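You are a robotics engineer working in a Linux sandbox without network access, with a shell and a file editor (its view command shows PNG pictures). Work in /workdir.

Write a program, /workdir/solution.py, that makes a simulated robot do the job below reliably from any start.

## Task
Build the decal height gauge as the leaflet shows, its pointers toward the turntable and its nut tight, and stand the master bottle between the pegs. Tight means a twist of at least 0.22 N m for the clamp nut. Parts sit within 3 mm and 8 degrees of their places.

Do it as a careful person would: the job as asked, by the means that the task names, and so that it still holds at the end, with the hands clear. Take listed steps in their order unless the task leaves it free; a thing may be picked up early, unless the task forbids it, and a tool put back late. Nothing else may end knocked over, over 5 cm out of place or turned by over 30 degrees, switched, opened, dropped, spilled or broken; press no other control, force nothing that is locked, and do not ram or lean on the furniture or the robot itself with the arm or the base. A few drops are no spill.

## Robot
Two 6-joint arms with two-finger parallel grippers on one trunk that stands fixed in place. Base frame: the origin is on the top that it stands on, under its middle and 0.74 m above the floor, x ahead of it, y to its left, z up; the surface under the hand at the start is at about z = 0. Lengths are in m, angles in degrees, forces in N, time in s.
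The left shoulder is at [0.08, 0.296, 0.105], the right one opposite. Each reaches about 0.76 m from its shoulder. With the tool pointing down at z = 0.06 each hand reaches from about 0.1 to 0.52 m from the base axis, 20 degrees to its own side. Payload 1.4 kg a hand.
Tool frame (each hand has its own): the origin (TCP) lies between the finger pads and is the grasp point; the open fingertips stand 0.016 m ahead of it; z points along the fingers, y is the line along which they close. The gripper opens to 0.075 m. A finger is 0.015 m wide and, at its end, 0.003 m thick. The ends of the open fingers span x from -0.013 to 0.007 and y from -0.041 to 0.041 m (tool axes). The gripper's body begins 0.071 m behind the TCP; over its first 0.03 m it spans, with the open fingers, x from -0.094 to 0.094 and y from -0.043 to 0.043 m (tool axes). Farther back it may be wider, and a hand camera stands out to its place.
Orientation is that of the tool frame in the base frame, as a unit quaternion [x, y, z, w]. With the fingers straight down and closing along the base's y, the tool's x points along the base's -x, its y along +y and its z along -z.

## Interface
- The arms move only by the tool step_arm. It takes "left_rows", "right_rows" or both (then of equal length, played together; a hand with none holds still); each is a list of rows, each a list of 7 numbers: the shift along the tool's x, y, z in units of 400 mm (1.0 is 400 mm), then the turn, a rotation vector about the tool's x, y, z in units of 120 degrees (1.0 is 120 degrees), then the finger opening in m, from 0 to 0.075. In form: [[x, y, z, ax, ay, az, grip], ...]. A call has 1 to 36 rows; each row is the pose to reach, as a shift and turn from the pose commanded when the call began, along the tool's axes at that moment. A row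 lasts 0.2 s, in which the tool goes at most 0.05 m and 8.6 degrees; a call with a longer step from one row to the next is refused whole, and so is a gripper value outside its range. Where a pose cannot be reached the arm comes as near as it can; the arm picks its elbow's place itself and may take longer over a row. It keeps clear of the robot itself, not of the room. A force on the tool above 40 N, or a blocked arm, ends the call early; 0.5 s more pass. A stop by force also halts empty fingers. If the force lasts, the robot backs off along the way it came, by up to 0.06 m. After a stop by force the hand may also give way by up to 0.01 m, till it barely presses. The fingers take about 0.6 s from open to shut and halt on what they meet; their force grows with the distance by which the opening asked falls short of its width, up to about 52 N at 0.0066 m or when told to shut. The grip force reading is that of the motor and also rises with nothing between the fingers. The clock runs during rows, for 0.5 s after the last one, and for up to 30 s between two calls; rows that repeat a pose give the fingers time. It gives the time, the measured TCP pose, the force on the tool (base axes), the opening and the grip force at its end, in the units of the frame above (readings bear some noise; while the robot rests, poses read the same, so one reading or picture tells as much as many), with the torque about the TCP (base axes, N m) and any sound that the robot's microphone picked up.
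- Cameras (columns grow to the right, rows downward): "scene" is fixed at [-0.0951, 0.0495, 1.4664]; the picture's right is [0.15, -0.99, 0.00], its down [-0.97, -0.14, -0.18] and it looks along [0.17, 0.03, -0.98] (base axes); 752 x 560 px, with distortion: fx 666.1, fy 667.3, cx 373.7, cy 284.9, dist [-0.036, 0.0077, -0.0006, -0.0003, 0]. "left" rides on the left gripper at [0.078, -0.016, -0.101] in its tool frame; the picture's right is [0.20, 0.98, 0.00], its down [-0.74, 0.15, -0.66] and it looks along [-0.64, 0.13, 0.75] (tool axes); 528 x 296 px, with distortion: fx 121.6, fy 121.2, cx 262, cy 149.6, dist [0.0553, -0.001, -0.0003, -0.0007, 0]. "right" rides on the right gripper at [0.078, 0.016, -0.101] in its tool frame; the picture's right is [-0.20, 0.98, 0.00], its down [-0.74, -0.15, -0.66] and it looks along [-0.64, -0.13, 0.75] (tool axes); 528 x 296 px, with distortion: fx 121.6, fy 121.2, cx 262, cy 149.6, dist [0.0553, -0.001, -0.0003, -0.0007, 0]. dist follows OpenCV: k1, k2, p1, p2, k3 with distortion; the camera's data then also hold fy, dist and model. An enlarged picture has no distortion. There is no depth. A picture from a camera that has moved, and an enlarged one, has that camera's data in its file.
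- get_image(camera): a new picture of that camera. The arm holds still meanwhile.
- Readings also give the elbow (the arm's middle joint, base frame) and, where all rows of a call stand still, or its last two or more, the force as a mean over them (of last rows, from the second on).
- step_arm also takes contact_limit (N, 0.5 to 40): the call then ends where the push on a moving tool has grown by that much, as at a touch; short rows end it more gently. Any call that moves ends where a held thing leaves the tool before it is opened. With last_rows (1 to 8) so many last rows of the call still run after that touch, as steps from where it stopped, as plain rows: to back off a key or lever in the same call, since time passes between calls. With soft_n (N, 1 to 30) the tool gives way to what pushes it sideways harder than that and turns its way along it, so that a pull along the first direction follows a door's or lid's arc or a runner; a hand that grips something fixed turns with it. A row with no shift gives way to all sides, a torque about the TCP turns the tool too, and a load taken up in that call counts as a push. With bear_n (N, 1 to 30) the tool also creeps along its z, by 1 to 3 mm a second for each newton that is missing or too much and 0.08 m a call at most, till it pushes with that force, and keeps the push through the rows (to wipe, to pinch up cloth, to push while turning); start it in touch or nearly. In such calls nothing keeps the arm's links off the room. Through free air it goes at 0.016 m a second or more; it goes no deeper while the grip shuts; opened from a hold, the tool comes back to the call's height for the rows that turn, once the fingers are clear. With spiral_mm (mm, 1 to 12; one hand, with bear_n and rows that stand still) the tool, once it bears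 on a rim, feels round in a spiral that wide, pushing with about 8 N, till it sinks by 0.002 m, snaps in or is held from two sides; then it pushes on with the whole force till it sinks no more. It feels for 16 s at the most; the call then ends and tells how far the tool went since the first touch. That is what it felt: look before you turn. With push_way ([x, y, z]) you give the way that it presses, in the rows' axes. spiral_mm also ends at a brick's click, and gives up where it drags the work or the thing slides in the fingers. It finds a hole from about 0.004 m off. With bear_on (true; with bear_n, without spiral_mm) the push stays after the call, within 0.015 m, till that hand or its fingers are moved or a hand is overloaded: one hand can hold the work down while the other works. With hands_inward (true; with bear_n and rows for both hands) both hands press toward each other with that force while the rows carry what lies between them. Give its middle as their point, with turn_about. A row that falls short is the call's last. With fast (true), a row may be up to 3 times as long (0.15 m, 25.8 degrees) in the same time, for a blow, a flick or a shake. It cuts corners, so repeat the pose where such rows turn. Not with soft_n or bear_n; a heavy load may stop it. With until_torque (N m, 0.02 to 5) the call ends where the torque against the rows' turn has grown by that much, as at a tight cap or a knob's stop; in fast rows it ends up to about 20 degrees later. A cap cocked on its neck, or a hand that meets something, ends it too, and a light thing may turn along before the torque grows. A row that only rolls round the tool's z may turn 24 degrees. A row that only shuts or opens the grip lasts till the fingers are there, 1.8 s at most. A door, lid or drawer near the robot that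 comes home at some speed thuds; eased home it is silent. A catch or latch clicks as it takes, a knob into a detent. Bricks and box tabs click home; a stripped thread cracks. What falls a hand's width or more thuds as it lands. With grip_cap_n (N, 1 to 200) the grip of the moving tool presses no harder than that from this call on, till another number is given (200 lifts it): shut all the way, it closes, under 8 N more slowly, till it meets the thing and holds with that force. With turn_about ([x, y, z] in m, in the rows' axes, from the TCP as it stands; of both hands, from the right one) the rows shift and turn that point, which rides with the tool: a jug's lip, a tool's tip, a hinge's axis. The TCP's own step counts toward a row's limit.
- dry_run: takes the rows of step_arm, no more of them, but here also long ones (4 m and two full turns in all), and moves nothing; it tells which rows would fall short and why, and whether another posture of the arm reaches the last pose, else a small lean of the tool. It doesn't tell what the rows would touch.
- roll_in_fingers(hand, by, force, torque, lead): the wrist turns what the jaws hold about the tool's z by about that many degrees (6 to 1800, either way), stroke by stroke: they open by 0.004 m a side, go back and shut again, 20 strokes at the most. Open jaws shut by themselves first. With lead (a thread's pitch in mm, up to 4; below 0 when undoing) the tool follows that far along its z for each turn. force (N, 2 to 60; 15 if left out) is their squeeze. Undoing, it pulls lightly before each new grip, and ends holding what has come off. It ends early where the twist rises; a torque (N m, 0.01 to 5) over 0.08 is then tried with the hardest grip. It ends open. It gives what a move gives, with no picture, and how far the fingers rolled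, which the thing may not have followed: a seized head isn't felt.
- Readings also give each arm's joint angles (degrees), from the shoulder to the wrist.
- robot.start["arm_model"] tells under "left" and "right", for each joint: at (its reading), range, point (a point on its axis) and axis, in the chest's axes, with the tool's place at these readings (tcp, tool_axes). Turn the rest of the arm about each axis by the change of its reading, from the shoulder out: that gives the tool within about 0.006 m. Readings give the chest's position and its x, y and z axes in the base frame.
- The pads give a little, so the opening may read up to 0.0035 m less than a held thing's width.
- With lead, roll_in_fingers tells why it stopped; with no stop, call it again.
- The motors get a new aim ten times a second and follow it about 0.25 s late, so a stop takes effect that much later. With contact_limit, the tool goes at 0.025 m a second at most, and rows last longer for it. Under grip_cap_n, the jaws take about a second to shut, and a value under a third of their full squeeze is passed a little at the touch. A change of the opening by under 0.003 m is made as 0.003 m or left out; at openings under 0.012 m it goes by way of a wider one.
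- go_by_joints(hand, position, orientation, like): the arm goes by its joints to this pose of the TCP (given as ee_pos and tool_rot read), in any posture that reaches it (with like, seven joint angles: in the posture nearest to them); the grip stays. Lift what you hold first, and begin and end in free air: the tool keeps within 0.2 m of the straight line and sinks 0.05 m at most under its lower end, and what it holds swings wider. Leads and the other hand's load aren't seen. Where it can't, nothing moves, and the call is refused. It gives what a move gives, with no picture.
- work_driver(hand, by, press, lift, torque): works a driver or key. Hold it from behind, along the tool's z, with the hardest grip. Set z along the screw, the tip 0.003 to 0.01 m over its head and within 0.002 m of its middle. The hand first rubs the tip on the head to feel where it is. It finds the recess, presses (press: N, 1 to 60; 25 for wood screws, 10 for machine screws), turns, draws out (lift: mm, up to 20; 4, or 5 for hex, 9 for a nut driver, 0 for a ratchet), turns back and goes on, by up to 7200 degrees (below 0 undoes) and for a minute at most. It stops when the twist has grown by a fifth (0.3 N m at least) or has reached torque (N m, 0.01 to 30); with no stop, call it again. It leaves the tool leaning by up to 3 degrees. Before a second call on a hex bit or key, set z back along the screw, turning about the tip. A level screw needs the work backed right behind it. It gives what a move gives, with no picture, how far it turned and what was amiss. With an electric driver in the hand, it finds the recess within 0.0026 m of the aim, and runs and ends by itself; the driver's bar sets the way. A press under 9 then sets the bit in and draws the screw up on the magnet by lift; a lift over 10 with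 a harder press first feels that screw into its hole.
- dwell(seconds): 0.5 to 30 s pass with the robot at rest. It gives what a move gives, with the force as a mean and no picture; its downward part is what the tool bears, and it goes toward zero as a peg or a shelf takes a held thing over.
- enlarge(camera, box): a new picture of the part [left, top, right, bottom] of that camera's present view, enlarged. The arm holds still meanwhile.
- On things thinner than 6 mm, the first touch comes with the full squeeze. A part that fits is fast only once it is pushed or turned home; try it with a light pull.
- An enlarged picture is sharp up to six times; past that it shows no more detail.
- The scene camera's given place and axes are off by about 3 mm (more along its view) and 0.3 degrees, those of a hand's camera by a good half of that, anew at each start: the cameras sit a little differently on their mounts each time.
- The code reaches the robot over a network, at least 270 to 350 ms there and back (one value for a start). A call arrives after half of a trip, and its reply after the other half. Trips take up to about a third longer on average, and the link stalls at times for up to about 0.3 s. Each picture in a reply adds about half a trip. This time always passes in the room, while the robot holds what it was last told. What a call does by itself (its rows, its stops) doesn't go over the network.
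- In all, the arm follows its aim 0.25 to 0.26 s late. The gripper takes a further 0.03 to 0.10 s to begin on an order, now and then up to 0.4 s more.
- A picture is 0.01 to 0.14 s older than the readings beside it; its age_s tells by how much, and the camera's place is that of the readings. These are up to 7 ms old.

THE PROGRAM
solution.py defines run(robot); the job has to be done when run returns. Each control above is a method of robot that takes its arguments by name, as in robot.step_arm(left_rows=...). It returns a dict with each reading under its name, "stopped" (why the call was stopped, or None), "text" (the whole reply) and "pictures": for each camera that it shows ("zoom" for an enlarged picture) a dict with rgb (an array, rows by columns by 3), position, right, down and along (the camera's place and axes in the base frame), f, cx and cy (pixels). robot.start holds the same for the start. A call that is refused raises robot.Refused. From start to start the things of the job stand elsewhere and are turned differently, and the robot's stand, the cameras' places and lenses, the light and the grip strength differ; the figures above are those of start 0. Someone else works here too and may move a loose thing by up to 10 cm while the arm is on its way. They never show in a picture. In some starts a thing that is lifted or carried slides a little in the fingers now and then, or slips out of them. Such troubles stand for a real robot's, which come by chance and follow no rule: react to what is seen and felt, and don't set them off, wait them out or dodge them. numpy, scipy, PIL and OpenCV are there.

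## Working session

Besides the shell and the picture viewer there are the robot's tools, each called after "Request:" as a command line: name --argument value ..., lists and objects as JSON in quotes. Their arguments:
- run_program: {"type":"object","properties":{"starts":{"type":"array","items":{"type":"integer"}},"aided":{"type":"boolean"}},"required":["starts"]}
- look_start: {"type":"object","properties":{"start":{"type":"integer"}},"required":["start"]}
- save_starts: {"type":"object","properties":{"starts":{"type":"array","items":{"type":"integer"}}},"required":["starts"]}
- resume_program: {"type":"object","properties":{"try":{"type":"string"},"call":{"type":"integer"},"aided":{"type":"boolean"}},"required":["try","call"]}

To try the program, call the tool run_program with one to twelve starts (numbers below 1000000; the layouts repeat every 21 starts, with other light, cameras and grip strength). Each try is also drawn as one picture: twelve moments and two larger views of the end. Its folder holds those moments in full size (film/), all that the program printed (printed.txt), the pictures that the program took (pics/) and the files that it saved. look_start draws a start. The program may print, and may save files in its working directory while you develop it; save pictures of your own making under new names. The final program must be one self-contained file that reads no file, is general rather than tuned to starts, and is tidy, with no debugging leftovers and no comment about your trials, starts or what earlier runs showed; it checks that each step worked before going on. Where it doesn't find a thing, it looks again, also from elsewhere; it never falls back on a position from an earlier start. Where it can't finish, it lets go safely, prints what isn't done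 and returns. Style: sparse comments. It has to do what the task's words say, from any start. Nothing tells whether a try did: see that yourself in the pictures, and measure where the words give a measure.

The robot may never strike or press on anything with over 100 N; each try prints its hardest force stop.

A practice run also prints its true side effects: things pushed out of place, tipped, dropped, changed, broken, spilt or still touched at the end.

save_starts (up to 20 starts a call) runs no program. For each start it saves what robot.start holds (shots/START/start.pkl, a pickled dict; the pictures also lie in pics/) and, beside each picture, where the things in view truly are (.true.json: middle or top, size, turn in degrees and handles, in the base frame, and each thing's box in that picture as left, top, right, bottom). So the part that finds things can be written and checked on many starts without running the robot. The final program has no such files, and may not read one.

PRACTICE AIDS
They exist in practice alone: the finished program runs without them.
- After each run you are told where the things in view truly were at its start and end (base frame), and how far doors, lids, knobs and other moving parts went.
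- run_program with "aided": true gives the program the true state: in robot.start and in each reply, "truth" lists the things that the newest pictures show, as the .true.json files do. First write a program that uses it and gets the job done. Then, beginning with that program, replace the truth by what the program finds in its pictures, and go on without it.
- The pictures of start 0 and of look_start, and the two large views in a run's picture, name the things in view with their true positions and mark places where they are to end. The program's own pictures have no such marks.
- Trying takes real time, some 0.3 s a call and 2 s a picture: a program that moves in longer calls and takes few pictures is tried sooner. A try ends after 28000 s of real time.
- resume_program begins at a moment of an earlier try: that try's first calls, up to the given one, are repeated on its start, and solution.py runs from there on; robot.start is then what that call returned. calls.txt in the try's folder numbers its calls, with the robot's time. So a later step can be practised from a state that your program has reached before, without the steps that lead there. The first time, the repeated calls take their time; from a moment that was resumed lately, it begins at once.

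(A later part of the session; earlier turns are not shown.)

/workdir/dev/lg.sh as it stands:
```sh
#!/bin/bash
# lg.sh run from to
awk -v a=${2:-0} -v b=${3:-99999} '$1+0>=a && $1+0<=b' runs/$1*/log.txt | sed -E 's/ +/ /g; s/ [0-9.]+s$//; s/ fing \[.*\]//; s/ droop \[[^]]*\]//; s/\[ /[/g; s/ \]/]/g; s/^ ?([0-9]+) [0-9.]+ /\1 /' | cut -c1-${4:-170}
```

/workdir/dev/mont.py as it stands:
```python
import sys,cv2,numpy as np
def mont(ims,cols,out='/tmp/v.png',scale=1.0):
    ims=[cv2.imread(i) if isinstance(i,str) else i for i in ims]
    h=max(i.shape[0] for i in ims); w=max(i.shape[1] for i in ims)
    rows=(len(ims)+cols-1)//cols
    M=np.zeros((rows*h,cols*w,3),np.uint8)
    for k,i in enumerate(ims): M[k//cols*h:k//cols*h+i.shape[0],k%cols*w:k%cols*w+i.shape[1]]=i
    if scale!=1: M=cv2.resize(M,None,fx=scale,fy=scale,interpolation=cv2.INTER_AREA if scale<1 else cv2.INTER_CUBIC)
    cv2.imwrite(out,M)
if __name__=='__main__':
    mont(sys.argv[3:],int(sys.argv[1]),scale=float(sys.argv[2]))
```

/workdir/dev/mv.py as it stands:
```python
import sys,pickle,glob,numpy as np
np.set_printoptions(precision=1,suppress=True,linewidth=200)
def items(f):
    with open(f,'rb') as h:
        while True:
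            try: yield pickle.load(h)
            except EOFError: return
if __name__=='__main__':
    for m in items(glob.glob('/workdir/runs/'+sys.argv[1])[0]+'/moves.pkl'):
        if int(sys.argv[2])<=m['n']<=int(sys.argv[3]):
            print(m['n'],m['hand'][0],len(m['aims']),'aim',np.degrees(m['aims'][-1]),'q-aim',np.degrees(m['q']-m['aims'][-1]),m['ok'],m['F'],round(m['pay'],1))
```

Request:
run_program --starts '[108,111,113,116,123,126,106,109,112,114,117,118]' --aided true

```text
start 108: the program ran to its end; ended at 1683 s after 695 calls; force stops 0; side effects: none; picture: runs/028_start108/film.png
truly, at the start (base frame, m): bronze bush middle [0.629, 0.442, 0.011], turned 64.0 degrees; thrust bearing middle [0.529, 0.291, 0.006], turned -61.0 degrees; turntable cross middle [0.632, 0.113, 0.007], turned 85.0 degrees; centring peg middle [0.695, 0.369, 0.017], turned -135.0 degrees; centring peg middle [0.663, 0.338, 0.017], turned -135.0 degrees; centring peg middle [0.631, 0.306, 0.017], turned -135.0 degrees; centring peg middle [0.599, 0.274, 0.017], turned -135.0 degrees; square column middle [0.467, 0.328, 0.103], turned 134.0 degrees; yellow spacer middle [0.265, 0.098, 0.008], turned 39.0 degrees; yellow pointer middle [0.224, -0.018, 0.006], turned -39.0 degrees; green spacer middle [0.535, 0.166, 0.014], turned -126.0 degrees; green pointer middle [0.072, -0.117, 0.006], turned 143.0 degrees; orange spacer middle [0.211, 0.209, 0.023], turned -72.0 degrees; orange pointer middle [0.272, 0.025, 0.006], turned 137.0 degrees; purple pointer middle [0.162, -0.039, 0.006], turned 123.0 degrees; master bottle middle [0.478, 0.054, 0.104], turned -102.0 degrees
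truly, at the end (base frame, m): thrust bearing middle [0.4, 0.194, 0.018], turned -75.0 degrees; turntable cross middle [0.4, 0.195, 0.03], turned 135.0 degrees; centring peg middle [0.357, 0.194, 0.039], turned -150.0 degrees; centring peg middle [0.4, 0.237, 0.039], turned -150.0 degrees; centring peg middle [0.443, 0.195, 0.039], turned -151.0 degrees; square column middle [0.323, 0.118, 0.116], turned 47.0 degrees; yellow spacer middle [0.323, 0.118, 0.045], turned -20.0 degrees; yellow pointer middle [0.34, 0.136, 0.059], turned -133.0 degrees; green spacer middle [0.324, 0.119, 0.079], turned -140.0 degrees; green pointer middle [0.34, 0.136, 0.099], turned -133.0 degrees; orange spacer middle [0.323, 0.118, 0.128], turned -85.0 degrees; orange pointer middle [0.34, 0.136, 0.156], turned -135.0 degrees; purple spacer middle [0.323, 0.118, 0.172], turned 24.0 degrees; purple pointer middle [0.341, 0.135, 0.188], turned -137.0 degrees; thick washer middle [0.323, 0.118, 0.198], turned -36.0 degrees; master bottle middle [0.401, 0.194, 0.141], turned -72.0 degrees
the washer did not come up
nut tightened; the motors read 0.58 N m
DONE

start 111: the program ran to its end; ended at 1718 s after 743 calls; force stops 0; side effects: none; picture: runs/028_start111/film.png
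truly, at the start (base frame, m): bronze bush middle [0.291, 0.256, 0.011], turned -42.0 degrees; thrust bearing middle [0.762, 0.505, 0.006], turned -115.0 degrees; turntable cross middle [0.745, 0.197, 0.007], turned 76.0 degrees; centring peg middle [0.695, 0.369, 0.017], turned -135.0 degrees; centring peg middle [0.663, 0.338, 0.017], turned -135.0 degrees; centring peg middle [0.631, 0.306, 0.017], turned -135.0 degrees; centring peg middle [0.561, 0.263, 0.014], turned 71.0 degrees; square column middle [0.267, -0.161, 0.103], turned 140.0 degrees; yellow spacer middle [0.445, 0.01, 0.008], turned 118.0 degrees; yellow pointer middle [0.176, 0.013, 0.006], turned 136.0 degrees; green spacer middle [0.271, -0.028, 0.014], turned 43.0 degrees; green pointer middle [0.093, -0.102, 0.006], turned 108.0 degrees; orange spacer middle [0.02, -0.142, 0.023], turned -88.0 degrees; purple spacer middle [0.063, 0.127, 0.01], turned 81.0 degrees; purple pointer middle [0.152, -0.047, 0.006], turned -63.0 degrees; thick washer middle [0.247, -0.24, 0.005], turned 52.0 degrees
truly, at the end (base frame, m): bronze bush middle [0.4, 0.194, 0.023], turned -44.0 degrees; turntable cross middle [0.4, 0.194, 0.03], turned 45.0 degrees; centring peg middle [0.4, 0.236, 0.039], turned -147.0 degrees; centring peg middle [0.399, 0.151, 0.039], turned -152.0 degrees; centring peg middle [0.442, 0.193, 0.039], turned -151.0 degrees; centring peg middle [0.356, 0.194, 0.039], turned 56.0 degrees; square column middle [0.323, 0.118, 0.116], turned 137.0 degrees; yellow spacer middle [0.324, 0.118, 0.045], turned 91.0 degrees; yellow pointer middle [0.34, 0.136, 0.059], turned -133.0 degrees; green spacer middle [0.323, 0.118, 0.079], turned 74.0 degrees; green pointer middle [0.34,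 0.136, 0.099], turned -133.0 degrees; orange spacer middle [0.324, 0.118, 0.128], turned 18.0 degrees; orange pointer middle [0.34, 0.136, 0.156], turned -134.0 degrees; purple spacer middle [0.323, 0.118, 0.172], turned 5.0 degrees; purple pointer middle [0.341, 0.135, 0.188], turned -137.0 degrees; thick washer middle [0.324, 0.118, 0.198], turned 93.0 degrees
nut tightened; the motors read 0.60 N m
DONE

start 113: the simulator could not run this start; take another

start 116: the program ran to its end; ended at 1504 s after 629 calls; force stops 0; side effects: none; picture: runs/028_start116/film.png
truly, at the start (base frame, m): bronze bush middle [0.043, -0.06, 0.011], turned 3.0 degrees; thrust bearing middle [0.297, 0.197, 0.006], turned 4.0 degrees; turntable cross middle [0.152, -0.125, 0.007], turned -175.0 degrees; centring peg middle [0.38, 0.203, 0.017], turned -90.0 degrees; centring peg middle [0.38, 0.158, 0.017], turned -90.0 degrees; centring peg middle [0.38, 0.113, 0.017], turned -90.0 degrees; centring peg middle [0.38, 0.068, 0.017], turned -90.0 degrees; square column middle [0.12, -0.375, 0.103], turned 174.0 degrees; yellow spacer middle [0.12, -0.567, 0.008], turned -24.0 degrees; yellow pointer middle [0.249, -0.413, 0.006], turned -164.0 degrees; green spacer middle [0.227, -0.65, 0.014], turned -105.0 degrees; green pointer middle [0.244, -0.566, 0.006], turned -168.0 degrees; orange spacer middle [0.311, -0.298, 0.023], turned -162.0 degrees; orange pointer middle [0.325, -0.345, 0.006], turned -180.0 degrees; purple spacer middle [0.437, -0.592, 0.01], turned -3.0 degrees; purple pointer middle [0.35, -0.497, 0.006], turned -167.0 degrees
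truly, at the end (base frame, m): thrust bearing middle [0.295, -0.13, 0.018], turned -26.0 degrees; turntable cross middle [0.295, -0.131, 0.03], turned 90.0 degrees; centring peg middle [0.265, -0.161, 0.039], turned -137.0 degrees; centring peg middle [0.325, -0.162, 0.039], turned -120.0 degrees; centring peg middle [0.265, -0.101, 0.039], turned -121.0 degrees; centring peg middle [0.325, -0.101, 0.039], turned -105.0 degrees; square column middle [0.295, -0.238, 0.116], turned -178.0 degrees; yellow spacer middle [0.295, -0.238, 0.045], turned 125.0 degrees; yellow pointer middle [0.295, -0.213, 0.059], turned -89.0 degrees; green spacer middle [0.295, -0.238, 0.079], turned -28.0 degrees; green pointer middle [0.294, -0.213, 0.099], turned -89.0 degrees; orange spacer middle [0.295, -0.237, 0.128], turned -160.0 degrees; orange pointer middle [0.295, -0.214, 0.156], turned -89.0 degrees; purple spacer middle [0.294, -0.238, 0.172], turned 43.0 degrees; purple pointer middle [0.296, -0.214, 0.188], turned -92.0 degrees; thick washer middle [0.295, -0.238, 0.198], turned 178.0 degrees
nut tightened; the motors read 0.55 N m
DONE

start 123: the program ran to its end; ended at 695 s after 560 calls; force stops 1, the hardest at 47 N; side effects: gauge bush is still touched; picture: runs/028_start123/film.png
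truly, at the start (base frame, m): bronze bush middle [0.034, -0.076, 0.011], turned 30.0 degrees; thrust bearing middle [0.208, 0.092, 0.006], turned 36.0 degrees; centring peg middle [-0.016, 0.2, 0.017], turned -45.0 degrees; centring peg middle [0.016, 0.168, 0.017], turned -45.0 degrees; centring peg middle [0.048, 0.136, 0.017], turned -45.0 degrees; centring peg middle [0.08, 0.104, 0.017], turned -45.0 degrees; square column middle [0.429, -0.116, 0.103], turned 111.0 degrees; yellow spacer middle [0.225, -0.338, 0.008], turned -159.0 degrees; yellow pointer middle [0.349, -0.304, 0.006], turned -116.0 degrees; green spacer middle [0.55, -0.246, 0.014], turned -19.0 degrees; green pointer middle [0.506, -0.345, 0.006], turned 158.0 degrees; orange spacer middle [0.363, -0.481, 0.023], turned -118.0 degrees; orange pointer middle [0.315, -0.229, 0.006], turned -142.0 degrees; purple spacer middle [0.182, -0.312, 0.01], turned -65.0 degrees; purple pointer middle [0.408, -0.334, 0.006], turned 43.0 degrees; thick washer middle [0.135, -0.433, 0.005], turned 85.0 degrees
truly, at the end (base frame, m): bronze bush middle [0.161, -0.105, 0.064], turned -146.0 degrees; thrust bearing middle [0.208, 0.092, 0.006], turned 36.0 degrees; centring peg middle [-0.016, 0.2, 0.017], turned -45.0 degrees; centring peg middle [0.016, 0.168, 0.017], turned -45.0 degrees; centring peg middle [0.048, 0.136, 0.017], turned -45.0 degrees; centring peg middle [0.08, 0.104, 0.017], turned -45.0 degrees; square column middle [0.429, -0.116, 0.103], turned 111.0 degrees; yellow spacer middle [0.225, -0.338, 0.008], turned -159.0 degrees; yellow pointer middle [0.349, -0.304, 0.006], turned -116.0 degrees; green spacer middle [0.55, -0.246, 0.014], turned -19.0 degrees; green pointer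 middle [0.506, -0.345, 0.006], turned 158.0 degrees; orange spacer middle [0.363, -0.481, 0.023], turned -118.0 degrees; orange pointer middle [0.315, -0.229, 0.006], turned -142.0 degrees; purple spacer middle [0.182, -0.312, 0.01], turned -65.0 degrees; purple pointer middle [0.408, -0.334, 0.006], turned 43.0 degrees; master bottle middle [0.301, -0.023, 0.104], turned 11.0 degrees
the left arm was stopped on its way
the left arm was stopped on its way
the left arm was stopped on its way
the left arm was stopped on its way
the left arm was stopped on its way
the left arm was stopped on its way
the left arm was stopped on its way
the left arm was stopped on its way
the left arm was stopped on its way
the hand met something beside the bush
the bush is not at its seat
the bush does not go home
no place to put the bush down
no place to put the bush down
no place to put the bush down
no place to put the bush down
Defeat('the bush could not be fitted')
no place to put the bush down

start 126: the program ran to its end; ended at 1415 s after 600 calls; force stops 0; side effects: none; picture: runs/028_start126/film.png
truly, at the start (base frame, m): bronze bush middle [0.125, 0.001, 0.011], turned -69.0 degrees; thrust bearing middle [0.291, 0.355, 0.006], turned -179.0 degrees; turntable cross middle [0.193, 0.535, 0.007], turned -11.0 degrees; centring peg middle [0.38, 0.553, 0.017], turned -90.0 degrees; centring peg middle [0.38, 0.508, 0.017], turned -90.0 degrees; centring peg middle [0.38, 0.463, 0.017], turned -90.0 degrees; centring peg middle [0.385, 0.382, 0.014], turned 50.0 degrees; square column middle [0.446, 0.103, 0.103], turned -75.0 degrees; yellow spacer middle [0.14, 0.136, 0.008], turned -124.0 degrees; yellow pointer middle [0.29, -0.053,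 0.006], turned -169.0 degrees; green spacer middle [0.415, 0.219, 0.014], turned -153.0 degrees; green pointer middle [0.397, -0.197, 0.006], turned -147.0 degrees; orange spacer middle [0.031, -0.16, 0.023], turned 29.0 degrees; orange pointer middle [0.284, 0.026, 0.006], turned -168.0 degrees; purple spacer middle [0.473, -0.038, 0.01], turned 8.0 degrees; purple pointer middle [0.404, -0.103, 0.006], turned -180.0 degrees
truly, at the end (base frame, m): thrust bearing middle [0.294, 0.22, 0.018], turned 151.0 degrees; turntable cross middle [0.295, 0.219, 0.03], turned -89.0 degrees; centring peg middle [0.326, 0.189, 0.039], turned -148.0 degrees; centring peg middle [0.266, 0.188, 0.039], turned -150.0 degrees; centring peg middle [0.264, 0.249, 0.039], turned -135.0 degrees; centring peg middle [0.324, 0.25, 0.039], turned -39.0 degrees; square column middle [0.295, 0.112, 0.116], turned -88.0 degrees; yellow pointer middle [0.294, 0.136, 0.059], turned -88.0 degrees; green spacer middle [0.295, 0.113, 0.079], turned -133.0 degrees; green pointer middle [0.294, 0.137, 0.099], turned -88.0 degrees; orange spacer middle [0.295, 0.112, 0.128], turned 121.0 degrees; orange pointer middle [0.295, 0.137, 0.156], turned -89.0 degrees; purple spacer middle [0.295, 0.112, 0.172], turned 24.0 degrees; purple pointer middle [0.296, 0.137, 0.188], turned -92.0 degrees; thick washer middle [0.295, 0.112, 0.198], turned 112.0 degrees; master bottle middle [0.298, 0.219, 0.141], turned -114.0 degrees
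nut tightened; the motors read 0.54 N m
DONE

start 106: the program ran to its end; ended at 1511 s after 648 calls; force stops 0; side effects: none; picture: runs/028_start106/film.png
truly, at the start (base frame, m): bronze bush middle [0.297, 0.68, 0.011], turned 120.0 degrees; thrust bearing middle [0.314, 0.411, 0.006], turned -20.0 degrees; turntable cross middle [0.084, 0.478, 0.007], turned 120.0 degrees; centring peg middle [0.334, 0.645, 0.014], turned -82.0 degrees; centring peg middle [0.38, 0.558, 0.017], turned -90.0 degrees; centring peg middle [0.38, 0.513, 0.017], turned -90.0 degrees; centring peg middle [0.38, 0.468, 0.017], turned -90.0 degrees; square column middle [0.319, -0.187, 0.103], turned 83.0 degrees; yellow spacer middle [0.419, 0.18, 0.008], turned 5.0 degrees; yellow pointer middle [0.266, -0.016, 0.006], turned -173.0 degrees; green spacer middle [0.377, -0.196, 0.014], turned 34.0 degrees; green pointer middle [0.363, -0.121, 0.006], turned 179.0 degrees; orange spacer middle [0.158, 0.092, 0.023], turned 17.0 degrees; orange pointer middle [0.268, 0.046, 0.006], turned -161.0 degrees; purple spacer middle [0.468, -0.155, 0.01], turned -17.0 degrees; purple pointer middle [0.373, -0.061, 0.006], turned -166.0 degrees
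truly, at the end (base frame, m): bronze bush middle [0.295, 0.27, 0.023], turned 64.0 degrees; thrust bearing middle [0.294, 0.27, 0.018], turned -50.0 degrees; turntable cross middle [0.294, 0.27, 0.03], turned -1.0 degrees; centring peg middle [0.265, 0.3, 0.039], turned -128.0 degrees; centring peg middle [0.324, 0.238, 0.04], turned -151.0 degrees; centring peg middle [0.264, 0.24, 0.039], turned -136.0 degrees; centring peg middle [0.325, 0.3, 0.039], turned -121.0 degrees; square column middle [0.295, 0.162, 0.116], turned -178.0 degrees; yellow spacer middle [0.295, 0.162, 0.045], turned 22.0 degrees; yellow pointer middle [0.294, 0.186, 0.059], turned -88.0 degrees; green spacer middle [0.294, 0.162, 0.079], turned 60.0 degrees; green pointer middle [0.294, 0.187, 0.099], turned -88.0 degrees; orange spacer middle [0.296, 0.162, 0.128], turned 79.0 degrees; orange pointer middle [0.295, 0.186, 0.156], turned -89.0 degrees; purple spacer middle [0.295, 0.162, 0.172], turned -4.0 degrees; purple pointer middle [0.296, 0.187, 0.188], turned -92.0 degrees
nut tightened; the motors read 0.55 N m
DONE

start 109: the program ran to its end; ended at 1657 s after 692 calls; force stops 0; side effects: none; picture: runs/028_start109/film.png
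truly, at the start (base frame, m): bronze bush middle [0.624, 0.581, 0.011], turned -112.0 degrees; thrust bearing middle [0.295, 0.327, 0.006], turned 177.0 degrees; turntable cross middle [0.408, 0.433, 0.007], turned -102.0 degrees; centring peg middle [0.672, 0.519, 0.014], turned -95.0 degrees; centring peg middle [0.663, 0.338, 0.017], turned -135.0 degrees; centring peg middle [0.631, 0.306, 0.017], turned -135.0 degrees; centring peg middle [0.599, 0.274, 0.017], turned -135.0 degrees; square column middle [0.482, 0.058, 0.103], turned -125.0 degrees; yellow spacer middle [0.104, 0.12, 0.008], turned -88.0 degrees; yellow pointer middle [0.212, -0.014, 0.006], turned 136.0 degrees; green spacer middle [0.353, -0.128, 0.014], turned 37.0 degrees; green pointer middle [0.072, -0.109, 0.006], turned 134.0 degrees; orange spacer middle [0.325, 0.244, 0.023], turned 113.0 degrees; purple spacer middle [0.446, 0.005, 0.01], turned 71.0 degrees; purple pointer middle [0.267, 0.0, 0.006], turned 133.0 degrees; thick washer middle [0.261, -0.196, 0.005], turned -151.0 degrees
truly, at the end (base frame, m): bronze bush middle [0.399, 0.194, 0.023], turned -153.0 degrees; thrust bearing middle [0.4, 0.195, 0.018], turned 148.0 degrees; turntable cross middle [0.4, 0.194, 0.03], turned -137.0 degrees; centring peg middle [0.398, 0.151, 0.039], turned -152.0 degrees; centring peg middle [0.401, 0.237, 0.039], turned -150.0 degrees; centring peg middle [0.443, 0.193, 0.039], turned -151.0 degrees; square column middle [0.323, 0.118, 0.116], turned -132.0 degrees; green pointer middle [0.339, 0.136, 0.099], turned -131.0 degrees; orange spacer middle [0.323, 0.118, 0.128], turned 100.0 degrees; orange pointer middle [0.34, 0.136, 0.156], turned -134.0 degrees; purple spacer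 middle [0.323, 0.118, 0.172], turned 70.0 degrees; purple pointer middle [0.341, 0.135, 0.188], turned -137.0 degrees; thick washer middle [0.324, 0.118, 0.198], turned -127.0 degrees; master bottle middle [0.401, 0.193, 0.141], turned -160.0 degrees; clamp nut middle [0.323, 0.118, 0.213], turned -151.0 degrees
nut tightened; the motors read 0.56 N m
DONE

start 112: the program ran to its end; ended at 1540 s after 646 calls; force stops 0; side effects: none; picture: runs/028_start112/film.png
truly, at the start (base frame, m): bronze bush middle [0.1, 0.157, 0.011], turned 96.0 degrees; thrust bearing middle [0.13, 0.009, 0.006], turned 124.0 degrees; turntable cross middle [0.265, 0.054, 0.007], turned -167.0 degrees; centring peg middle [0.384, 0.238, 0.014], turned 14.0 degrees; centring peg middle [0.38, 0.158, 0.017], turned -90.0 degrees; centring peg middle [0.38, 0.113, 0.017], turned -90.0 degrees; centring peg middle [0.38, 0.068, 0.017], turned -90.0 degrees; square column middle [0.435, -0.212, 0.103], turned 124.0 degrees; yellow spacer middle [0.128, -0.145, 0.008], turned -106.0 degrees; yellow pointer middle [0.27, -0.408, 0.006], turned 166.0 degrees; green spacer middle [0.351, -0.514, 0.014], turned 23.0 degrees; green pointer middle [0.261, -0.549, 0.006], turned 162.0 degrees; orange spacer middle [0.464, -0.485, 0.023], turned -12.0 degrees; orange pointer middle [0.33, -0.319, 0.006], turned 172.0 degrees; purple spacer middle [0.422, -0.103, 0.01], turned -130.0 degrees; purple pointer middle [0.241, -0.478, 0.006], turned 169.0 degrees
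truly, at the end (base frame, m): turntable cross middle [0.295, -0.129, 0.03], turned 91.0 degrees; centring peg middle [0.325, -0.099, 0.039], turned 29.0 degrees; centring peg middle [0.265, -0.1, 0.039], turned -119.0 degrees; centring peg middle [0.326, -0.16, 0.039], turned -119.0 degrees; centring peg middle [0.265, -0.16, 0.039], turned -120.0 degrees; square column middle [0.295, -0.238, 0.116], turned 92.0 degrees; yellow pointer middle [0.295, -0.213, 0.059], turned -88.0 degrees; green spacer middle [0.296, -0.238, 0.079], turned 68.0 degrees; green pointer middle [0.295, -0.214, 0.099], turned -89.0 degrees; orange spacer middle [0.295, -0.238, 0.128], turned 35.0 degrees; orange pointer middle [0.295, -0.213, 0.156], turned -89.0 degrees; purple spacer middle [0.295, -0.238, 0.172], turned -175.0 degrees; purple pointer middle [0.296, -0.214, 0.188], turned -92.0 degrees; thick washer middle [0.295, -0.237, 0.198], turned 122.0 degrees; master bottle middle [0.296, -0.128, 0.141], turned 19.0 degrees; clamp nut middle [0.295, -0.238, 0.213], turned -138.0 degrees
nut tightened; the motors read 0.56 N m
DONE

start 114: the program ran to its end; ended at 1502 s after 607 calls; force stops 0; side effects: none; picture: runs/028_start114/film.png
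truly, at the start (base frame, m): bronze bush middle [0.196, 0.597, 0.011], turned 132.0 degrees; thrust bearing middle [0.592, 0.352, 0.006], turned 83.0 degrees; turntable cross middle [0.099, 0.588, 0.007], turned -172.0 degrees; centring peg middle [0.291, 0.612, 0.014], turned -37.0 degrees; centring peg middle [0.38, 0.558, 0.017], turned -90.0 degrees; centring peg middle [0.38, 0.513, 0.017], turned -90.0 degrees; centring peg middle [0.38, 0.468, 0.017], turned -90.0 degrees; square column middle [0.38, 0.124, 0.103], turned -106.0 degrees; yellow spacer middle [0.2, -0.113, 0.008], turned 29.0 degrees; yellow pointer middle [0.345, -0.008, 0.006], turned 169.0 degrees; green spacer middle [0.139, 0.2, 0.014], turned -125.0 degrees; green pointer middle [0.45, -0.093, 0.006], turned 179.0 degrees; orange spacer middle [0.208, 0.024, 0.023], turned -108.0 degrees; orange pointer middle [0.293, 0.058, 0.006], turned 164.0 degrees; purple spacer middle [0.318, -0.166, 0.01], turned -139.0 degrees; purple pointer middle [0.287, -0.081, 0.006], turned -168.0 degrees
truly, at the end (base frame, m): bronze bush middle [0.295, 0.27, 0.023], turned 58.0 degrees; turntable cross middle [0.295, 0.27, 0.03], turned 89.0 degrees; centring peg middle [0.326, 0.299, 0.039], turned -99.0 degrees; centring peg middle [0.265, 0.24, 0.039], turned -135.0 degrees; centring peg middle [0.325, 0.239, 0.039], turned -135.0 degrees; centring peg middle [0.266, 0.3, 0.039], turned -122.0 degrees; square column middle [0.295, 0.162, 0.116], turned -88.0 degrees; yellow pointer middle [0.295, 0.187, 0.059], turned -88.0 degrees; green pointer middle [0.295, 0.186, 0.099], turned -89.0 degrees; orange spacer middle [0.294, 0.162, 0.128], turned -75.0 degrees; orange pointer middle [0.295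, 0.187, 0.156], turned -89.0 degrees; purple spacer middle [0.295, 0.162, 0.172], turned -111.0 degrees; purple pointer middle [0.296, 0.187, 0.188], turned -93.0 degrees; thick washer middle [0.295, 0.162, 0.198], turned 40.0 degrees; master bottle middle [0.297, 0.27, 0.141], turned -86.0 degrees; clamp nut middle [0.295, 0.162, 0.213], turned -96.0 degrees
the hand met something beside the washer
nut tightened; the motors read 0.55 N m
DONE

start 117: the program ran to its end; ended at 1489 s after 626 calls; force stops 0; side effects: none; picture: runs/028_start117/film.png
truly, at the start (base frame, m): bronze bush middle [0.469, -0.25, 0.011], turned -8.0 degrees; thrust bearing middle [0.287, 0.013, 0.006], turned -89.0 degrees; turntable cross middle [0.158, -0.007, 0.007], turned 178.0 degrees; centring peg middle [0.38, 0.158, 0.017], turned -90.0 degrees; centring peg middle [0.38, 0.113, 0.017], turned -90.0 degrees; centring peg middle [0.38, 0.068, 0.017], turned -90.0 degrees; square column middle [0.163, -0.195, 0.103], turned 85.0 degrees; yellow spacer middle [0.055, -0.479, 0.008], turned -21.0 degrees; yellow pointer middle [0.29, -0.397, 0.006], turned -173.0 degrees; green spacer middle [0.428, -0.158, 0.014], turned -66.0 degrees; green pointer middle [0.264, -0.555, 0.006], turned 174.0 degrees; orange spacer middle [0.486, -0.538, 0.023], turned 70.0 degrees; orange pointer middle [0.325, -0.334, 0.006], turned -177.0 degrees; purple spacer middle [0.2, -0.318, 0.01], turned 124.0 degrees; purple pointer middle [0.45, -0.435, 0.006], turned 6.0 degrees; thick washer middle [0.098, -0.541, 0.005], turned 17.0 degrees
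truly, at the end (base frame, m): turntable cross middle [0.294, -0.131, 0.03], turned 92.0 degrees; centring peg middle [0.324, -0.099, 0.039], turned 90.0 degrees; centring peg middle [0.265, -0.162, 0.039], turned -119.0 degrees; centring peg middle [0.326, -0.16, 0.039], turned -118.0 degrees; centring peg middle [0.264, -0.101, 0.039], turned -118.0 degrees; square column middle [0.295, -0.238, 0.116], turned 93.0 degrees; yellow pointer middle [0.295, -0.213, 0.059], turned -88.0 degrees; green spacer middle [0.295, -0.238, 0.079], turned -108.0 degrees; green pointer middle [0.295, -0.214, 0.099], turned -88.0 degrees; orange spacer middle [0.295, -0.238, 0.128], turned 125.0 degrees; orange pointer middle [0.295, -0.213, 0.156], turned -90.0 degrees; purple spacer middle [0.295, -0.238, 0.172], turned 78.0 degrees; purple pointer middle [0.296, -0.213, 0.188], turned -92.0 degrees; thick washer middle [0.295, -0.238, 0.198], turned 75.0 degrees; master bottle middle [0.296, -0.13, 0.141], turned -99.0 degrees; clamp nut middle [0.295, -0.238, 0.213], turned -143.0 degrees
nut tightened; the motors read 0.54 N m
DONE

start 118: the program ran to its end; ended at 1410 s after 596 calls; force stops 0; side effects: none; picture: runs/028_start118/film.png
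truly, at the start (base frame, m): bronze bush middle [0.209, 0.357, 0.011], turned -165.0 degrees; thrust bearing middle [0.248, 0.425, 0.006], turned -18.0 degrees; turntable cross middle [0.181, 0.619, 0.007], turned 122.0 degrees; centring peg middle [0.38, 0.603, 0.017], turned -90.0 degrees; centring peg middle [0.38, 0.558, 0.017], turned -90.0 degrees; centring peg middle [0.38, 0.513, 0.017], turned -90.0 degrees; centring peg middle [0.352, 0.404, 0.014], turned -121.0 degrees; square column middle [0.176, 0.098, 0.103], turned -170.0 degrees; yellow spacer middle [0.322, -0.174, 0.008], turned 46.0 degrees; yellow pointer middle [0.285, -0.016, 0.006], turned -170.0 degrees; green spacer middle [0.49, 0.102, 0.014], turned -57.0 degrees; green pointer middle [0.267, -0.121, 0.006], turned -172.0 degrees; orange spacer middle [0.425, -0.143, 0.023], turned 39.0 degrees; orange pointer middle [0.323, 0.062, 0.006], turned -121.0 degrees; purple spacer middle [0.475, 0.054, 0.01], turned -85.0 degrees; purple pointer middle [0.325, -0.069, 0.006], turned -180.0 degrees
truly, at the end (base frame, m): bronze bush middle [0.295, 0.27, 0.023], turned 116.0 degrees; thrust bearing middle [0.294, 0.27, 0.018], turned -63.0 degrees; turntable cross middle [0.294, 0.27, 0.03], turned 85.0 degrees; centring peg middle [0.262, 0.243, 0.039], turned -140.0 degrees; centring peg middle [0.268, 0.303, 0.039], turned -155.0 degrees; centring peg middle [0.322, 0.237, 0.039], turned -157.0 degrees; square column middle [0.295, 0.162, 0.116], turned -88.0 degrees; yellow pointer middle [0.295, 0.187, 0.059], turned -88.0 degrees; green spacer middle [0.295, 0.163, 0.079], turned -55.0 degrees; green pointer middle [0.295, 0.186, 0.099], turned -89.0 degrees; orange spacer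 middle [0.295, 0.162, 0.128], turned 54.0 degrees; orange pointer middle [0.295, 0.186, 0.156], turned -90.0 degrees; purple spacer middle [0.295, 0.161, 0.172], turned -87.0 degrees; purple pointer middle [0.296, 0.187, 0.188], turned -93.0 degrees; thick washer middle [0.295, 0.162, 0.198], turned 77.0 degrees; master bottle middle [0.296, 0.27, 0.141], turned -70.0 degrees
nut tightened; the motors read 0.53 N m
DONE
```

```bash
cd /workdir; dev/lg.sh 028_start123 0 200 220 | head -150
```

```text
9 see scene z2.6
18 see left z2.7
29 see right z2.7
40 see scene z2.6
50 see left z2.7
60 see right z2.7
69 see scene z2.6
79 see left z2.7
89 see right z2.7
98 see scene z2.6
108 see left z2.7
118 see right z2.7
127 see scene z2.6
128 !! step_arm stopped in row 29 (left hand): the force on the tool passed its limit at 47 N (the readings are from after the stop); the commanded pose is now the measured one []
137 see left z2.7
137 found plate [209.9 -155.5 -0.] up 1.0
137 found bottle [333.1 -41.4 0.] up 1.0
137 found yellow pointer [384.2 -346.3 -0.] up 1.0
138 !! step_arm None ['left hand out of reach, approached as far as the arm can: row 1 (row 1: joint 4 at its end (1 is at the shoulder); short by 0.023 m and 7.0 degrees)']
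139 !! step_arm None ['left hand out of reach, approached as far as the arm can: row 1 (row 1: joint 4 at its end (1 is at the shoulder); short by 0.02 m and 4.0 degrees)']
140 !! step_arm None ['left hand out of reach, approached as far as the arm can: row 1 (row 1: joint 4 at its end (1 is at the shoulder); short by 0.012 m and 6.0 degrees)']
141 !! step_arm None ['left hand out of reach, approached as far as the arm can: row 1 (row 1: joint 4 at its end (1 is at the shoulder); short by 0.02 m and 3.0 degrees)']
150 see left z2.7 plate 0.64/1.0
151 !! step_arm None ['left hand out of reach, approached as far as the arm can: row 1 (row 1: joint 4 at its end (1 is at the shoulder); short by 0.028 m and 7.0 degrees)']
152 !! step_arm None ['left hand out of reach, approached as far as the arm can: row 1 (row 1: joint 4 at its end (1 is at the shoulder); short by 0.027 m and 6.0 degrees)']
153 !! step_arm None ['left hand out of reach, approached as far as the arm can: row 1 (row 1: joint 4 at its end (1 is at the shoulder); short by 0.013 m and 5.0 degrees)']
154 !! step_arm None ['left hand out of reach, approached as far as the arm can: row 1 (row 1: joint 4 at its end (1 is at the shoulder); short by 0.022 m and 7.0 degrees)']
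156 travel right [-2.8 3.7 -25.6 69.3 13. 95.6]
165 see right z2.7 plate 0.27/0.5; yellow pointer 0.09/1.0
165 found holder [407.4 -156.6 0.] up 1.0
165 found green pointer [514.7 -354.6 0.] up 1.0
165 found orange pointer [322.5 -259.1 -0.] up 1.0
165 found purple pointer [453. -335.3 0.] up 1.0
165 found yellow spacer [254. -351.8 -0.] up 1.0
165 found green spacer [582.8 -263.1 -0.] up 1.0
165 found purple spacer [213.1 -324.5 -0.] up 1.0
165 found nut [495.4 -202.2 -0.] up 1.0
166 travel right [-10.1 -6.3 -34.9 20.4 0.3 7.4]
167 !! step_arm None ['left hand out of reach, approached as far as the arm can: row 1 (row 1: joint 4 at its end (1 is at the shoulder); short by 0.014 m and 5.0 degrees)']
168 !! step_arm None ['left hand out of reach, approached as far as the arm can: row 1 (row 1: joint 4 at its end (1 is at the shoulder); short by 0.016 m and 3.0 degrees)']
169 !! step_arm None ['left hand out of reach, approached as far as the arm can: row 1 (row 1: joint 4 at its end (1 is at the shoulder); short by 0.016 m and 5.0 degrees)']
170 !! step_arm None ['left hand out of reach, approached as far as the arm can: row 1 (row 1: joint 4 at its end (1 is at the shoulder); short by 0.026 m and 7.0 degrees)']
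179 see left z2.7 plate 0.65/1.0; orange pointer 0.36/0.9
180 !! step_arm None ['left hand out of reach, approached as far as the arm can: row 1 (row 1: joint 4 at its end (1 is at the shoulder); short by 0.017 m and 4.0 degrees)']
181 !! step_arm None ['left hand out of reach, approached as far as the arm can: row 1 (row 1: joint 4 at its end (1 is at the shoulder); short by 0.012 m and 5.0 degrees)']
182 !! step_arm None ['left hand out of reach, approached as far as the arm can: row 1 (row 1: joint 4 at its end (1 is at the shoulder); short by 0.025 m and 7.0 degrees)']
183 !! step_arm None ['left hand out of reach, approached as far as the arm can: row 1 (row 1: joint 4 at its end (1 is at the shoulder); short by 0.02 m and 6.0 degrees)']
185 travel right [58.4 -9.7 -14.8 66.3 29.5 71.2]
194 see right z2.7 plate 0.12/1.0; yellow pointer 0.11/1.0; orange pointer 0.38/1.0
194 found rack [47.6 150.9 -0.] up 1.0
194 found bush [42.6 -76.8 -0.] up 1.0
195 travel right [-1.8 1.1 -37. 32.7 0.8 5.3]
196 !! step_arm None ['left hand out of reach, approached as far as the arm can: row 1 (row 1: joint 4 at its end (1 is at the shoulder); short by 0.019 m and 5.0 degrees)']
197 !! step_arm None ['left hand out of reach, approached as far as the arm can: row 1 (row 1: joint 4 at its end (1 is at the shoulder); short by 0.023 m and 5.0 degrees)']
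198 !! step_arm None ['left hand out of reach, approached as far as the arm can: row 1 (row 1: joint 4 at its end (1 is at the shoulder); short by 0.016 m and 5.0 degrees)']
199 !! step_arm None ['left hand out of reach, approached as far as the arm can: row 1 (row 1: joint 4 at its end (1 is at the shoulder); short by 0.025 m and 7.0 degrees)']
 File "solution.py", line 2466, in run
 W.build(); print('DONE')
 ~~~~~~~^^
 File "solution.py", line 2277, in build
 self.fit_part(self.things[name])
 ~~~~~~~~~~~~~^^^^^^^^^^^^^^^^^^^
 File "solution.py", line 2412, in fit_part
 return super().fit_part(thing)
 ~~~~~~~~~~~~~~~~^^^^^^^
 File "solution.py", line 2164, in fit_part
 raise Defeat(f'the {thing.name} could not be fitted')
<run_path>.Defeat: the bush could not be fitted
```

View /workdir/runs/028_start123/film.png

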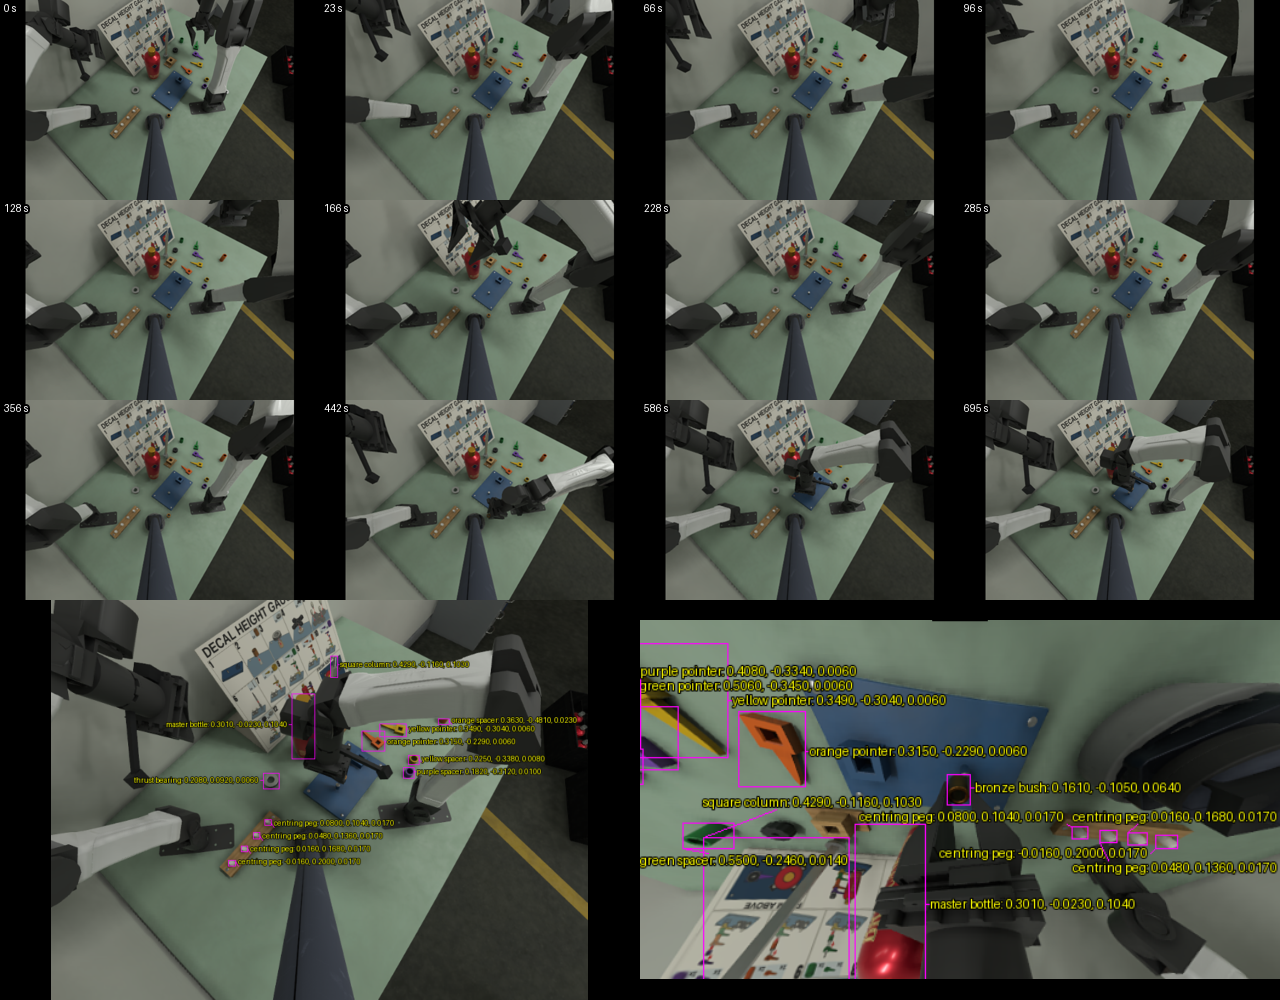

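```bash
cd /workdir; ls runs/028_start123 runs/028_start123/pics | head -30; cat dev/ck.py; sed -n 30,80p dev/t.py | cut -c1-220; cat dev/reg.py | head -30
```

```text
runs/028_start123:
calls.txt
ck_0426_bush.pkl
ck_0560_end.pkl
film
film.png
log.txt
moves.pkl
ov
pics
printed.txt
solution.py
views.pkl

runs/028_start123/pics:
000_left.json
000_left.png
000_right.json
000_right.png
000_scene.json
000_scene.png
001_zoom.json
001_zoom.png
002_zoom.json
002_zoom.png
003_zoom.json
003_zoom.png
004_zoom.json
004_zoom.png
005_zoom.json
import sys, os, glob, pickle, importlib.util
import numpy as np
spec = importlib.util.spec_from_file_location('sol', '/workdir/solution.py'); S = importlib.util.module_from_spec(spec); spec.loader.exec_module(S)
globals().update({k: v for k, v in vars(S).items() if not k.startswith('__') and k != 'print'})
class Fake:
    class Refused(Exception): pass
def load(pat):
    ck = pickle.load(open(sorted(glob.glob('/workdir/runs/' + pat))[-1], 'rb'))
    for p in ck['start']['pictures'].values(): p['rgb'] = np.zeros(p['rgb'], np.uint8)
    r = Fake(); r.start = ck['start']; W = S.Dev(r); W.restore(ck); return W
def nearest(W, arm, n=6):
    b = arm.balls(arm.frames); out = []
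    for t in W.known():
        if t is arm.load: continue
        g = clearance(b, t.pose, t.kind.solids) - arm.radii
        for i in np.argsort(g)[:3]: out.append((round(g[i] * 1000, 1), t.name, int(arm.ball_links[i]), (arm.ball_places[i] * 1000).round().tolist(), arm.radii[i]))
    return sorted(out)[:n]
    for k in (1,9,13,14,36,38): P[k]=(0.295,0.23,90)
    for k in (7,11,12,16,19): P[k]=(0.295,-0.17,90)
    for k in (2,3,4,6,10,20): P[k]=(0.371,0.1656,45)
    x,y,a=P[s]; return pose(turns(2,a*DEG),(x,y,0))
def overlay(W,view,s=1,balls=False,names=False):
    im=cv2.resize(np.ascontiguousarray(view.rgb[...,::-1]),None,fx=s,fy=s,interpolation=cv2.INTER_CUBIC); eye=inv(view.camera.pose)
    items=[(t.kind.shape,t.pose,t) for t in W.known()]
    for a in W.arms: items+=[(sh,T,sh) for sh,T in a.finger_poses() if a.camera is view.camera]
    for sh,T,t in items:
        o=Outline(view,sh,eye@T,W.screens(view,t))
        for p in view.pixels(apply(eye@T,o.P)): cv2.circle(im,tuple(np.round(((p+0.5)*s-0.5)*16).astype(int).tolist()),8,(0,255,255),-1,cv2.LINE_AA,4)
        if names and len(o.P) and hasattr(t,'name'): cv2.putText(im,t.name,tuple((view.pixels(apply(eye@T,sh.middle))*s+[8,0]).astype(int).tolist()),0,0.4,(255,255,255),1,cv2.LINE_AA)
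    if balls:
        sc=W.screens(view)
        for c,r in zip(sc.centres,sc.radii):
            if c[2]>0.1: cv2.circle(im,tuple((view.pixels(c)*s).astype(int).tolist()),int(r/c[2]*view.f*s),(255,0,255),1,cv2.LINE_AA)
    return im
def views_of(W,l):
    for a in W.arms: a.take_reading(l[0]['r'])
    cams={'scene':W.scene,'left':W.arms[0].camera,'right':W.arms[1].camera}
    return [mk(e['r']['pictures']['zoom'],cams[e['cam']]) for e in l[2:]]
def mk(p,cam): return View(cam,p['rgb'],p['f'],(p['cx'],p['cy']))
from ck import *
from mv import items
import cv2, time, copy
def views(run):
    d=f'/workdir/runs/{run}'; pics=sorted(glob.glob(d+'/pics/*_zoom.png')); out={e['n']:e for e in items(d+'/views.pkl')}
    for e in out.values(): e['pngs']=pics[max(e['k']-9,0):e['k']]
    return out
def mkview(W,e):
    cam={'scene':W.scene,'left':W.arms[0].camera,'right':W.arms[1].camera}[e['cam']]
    import json
    def one(p):
        j=json.load(open(p[:-4]+'.json')); return View(cam,cv2.imread(p)[...,::-1].copy(),j['f'],(j['cx'],j['cy']))
    v=one(e['pngs'][-1])
    if np.abs(v.centre-e['centre']).max()>1: v=stitch([one(p) for p in e['pngs']])
    return v
def state(run,n):
    """the state at view n: things from the view record, arms from the moves, calibration from the next checkpoint"""
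    cks=sorted(glob.glob(f'/workdir/runs/{run}/ck_*')); ck=[c for c in cks if int(c.split('ck_')[1][:4])>=n][0]
    W=load(run+'/'+os.path.basename(ck)); e=V[run][n]
    for t in W.things.values():
        t.known=t.name in e['poses']; t.misses=0
        if t.known and t is not W.plate: t.attach(W.plate, inv(e['poses']['plate'])@e['poses'][t.name], spread((1,1,0.3),(0.2,0.2,0.5)))
    for a,(T,g) in zip(W.arms,e['arms']):
        ms=[m for m in M[run] if m['hand']==a.hand and m['n']<=n]; a.q=ms[-1]['q']; a.gap=g; a.lean=np.zeros(6); a.load=None
    return W,e
V,M={}, {}
def prep(run): V[run]=views(run); M[run]=list(items(f'/workdir/runs/{run}/moves.pkl'))
def reset(W,a,z=0):
    b=W.belief; x=b.x.copy()
    for part,sig in ((a.zeros,a.ZEROS),(a.root.part,spread(4,1.0))): b.fade(part,sig,0)
```

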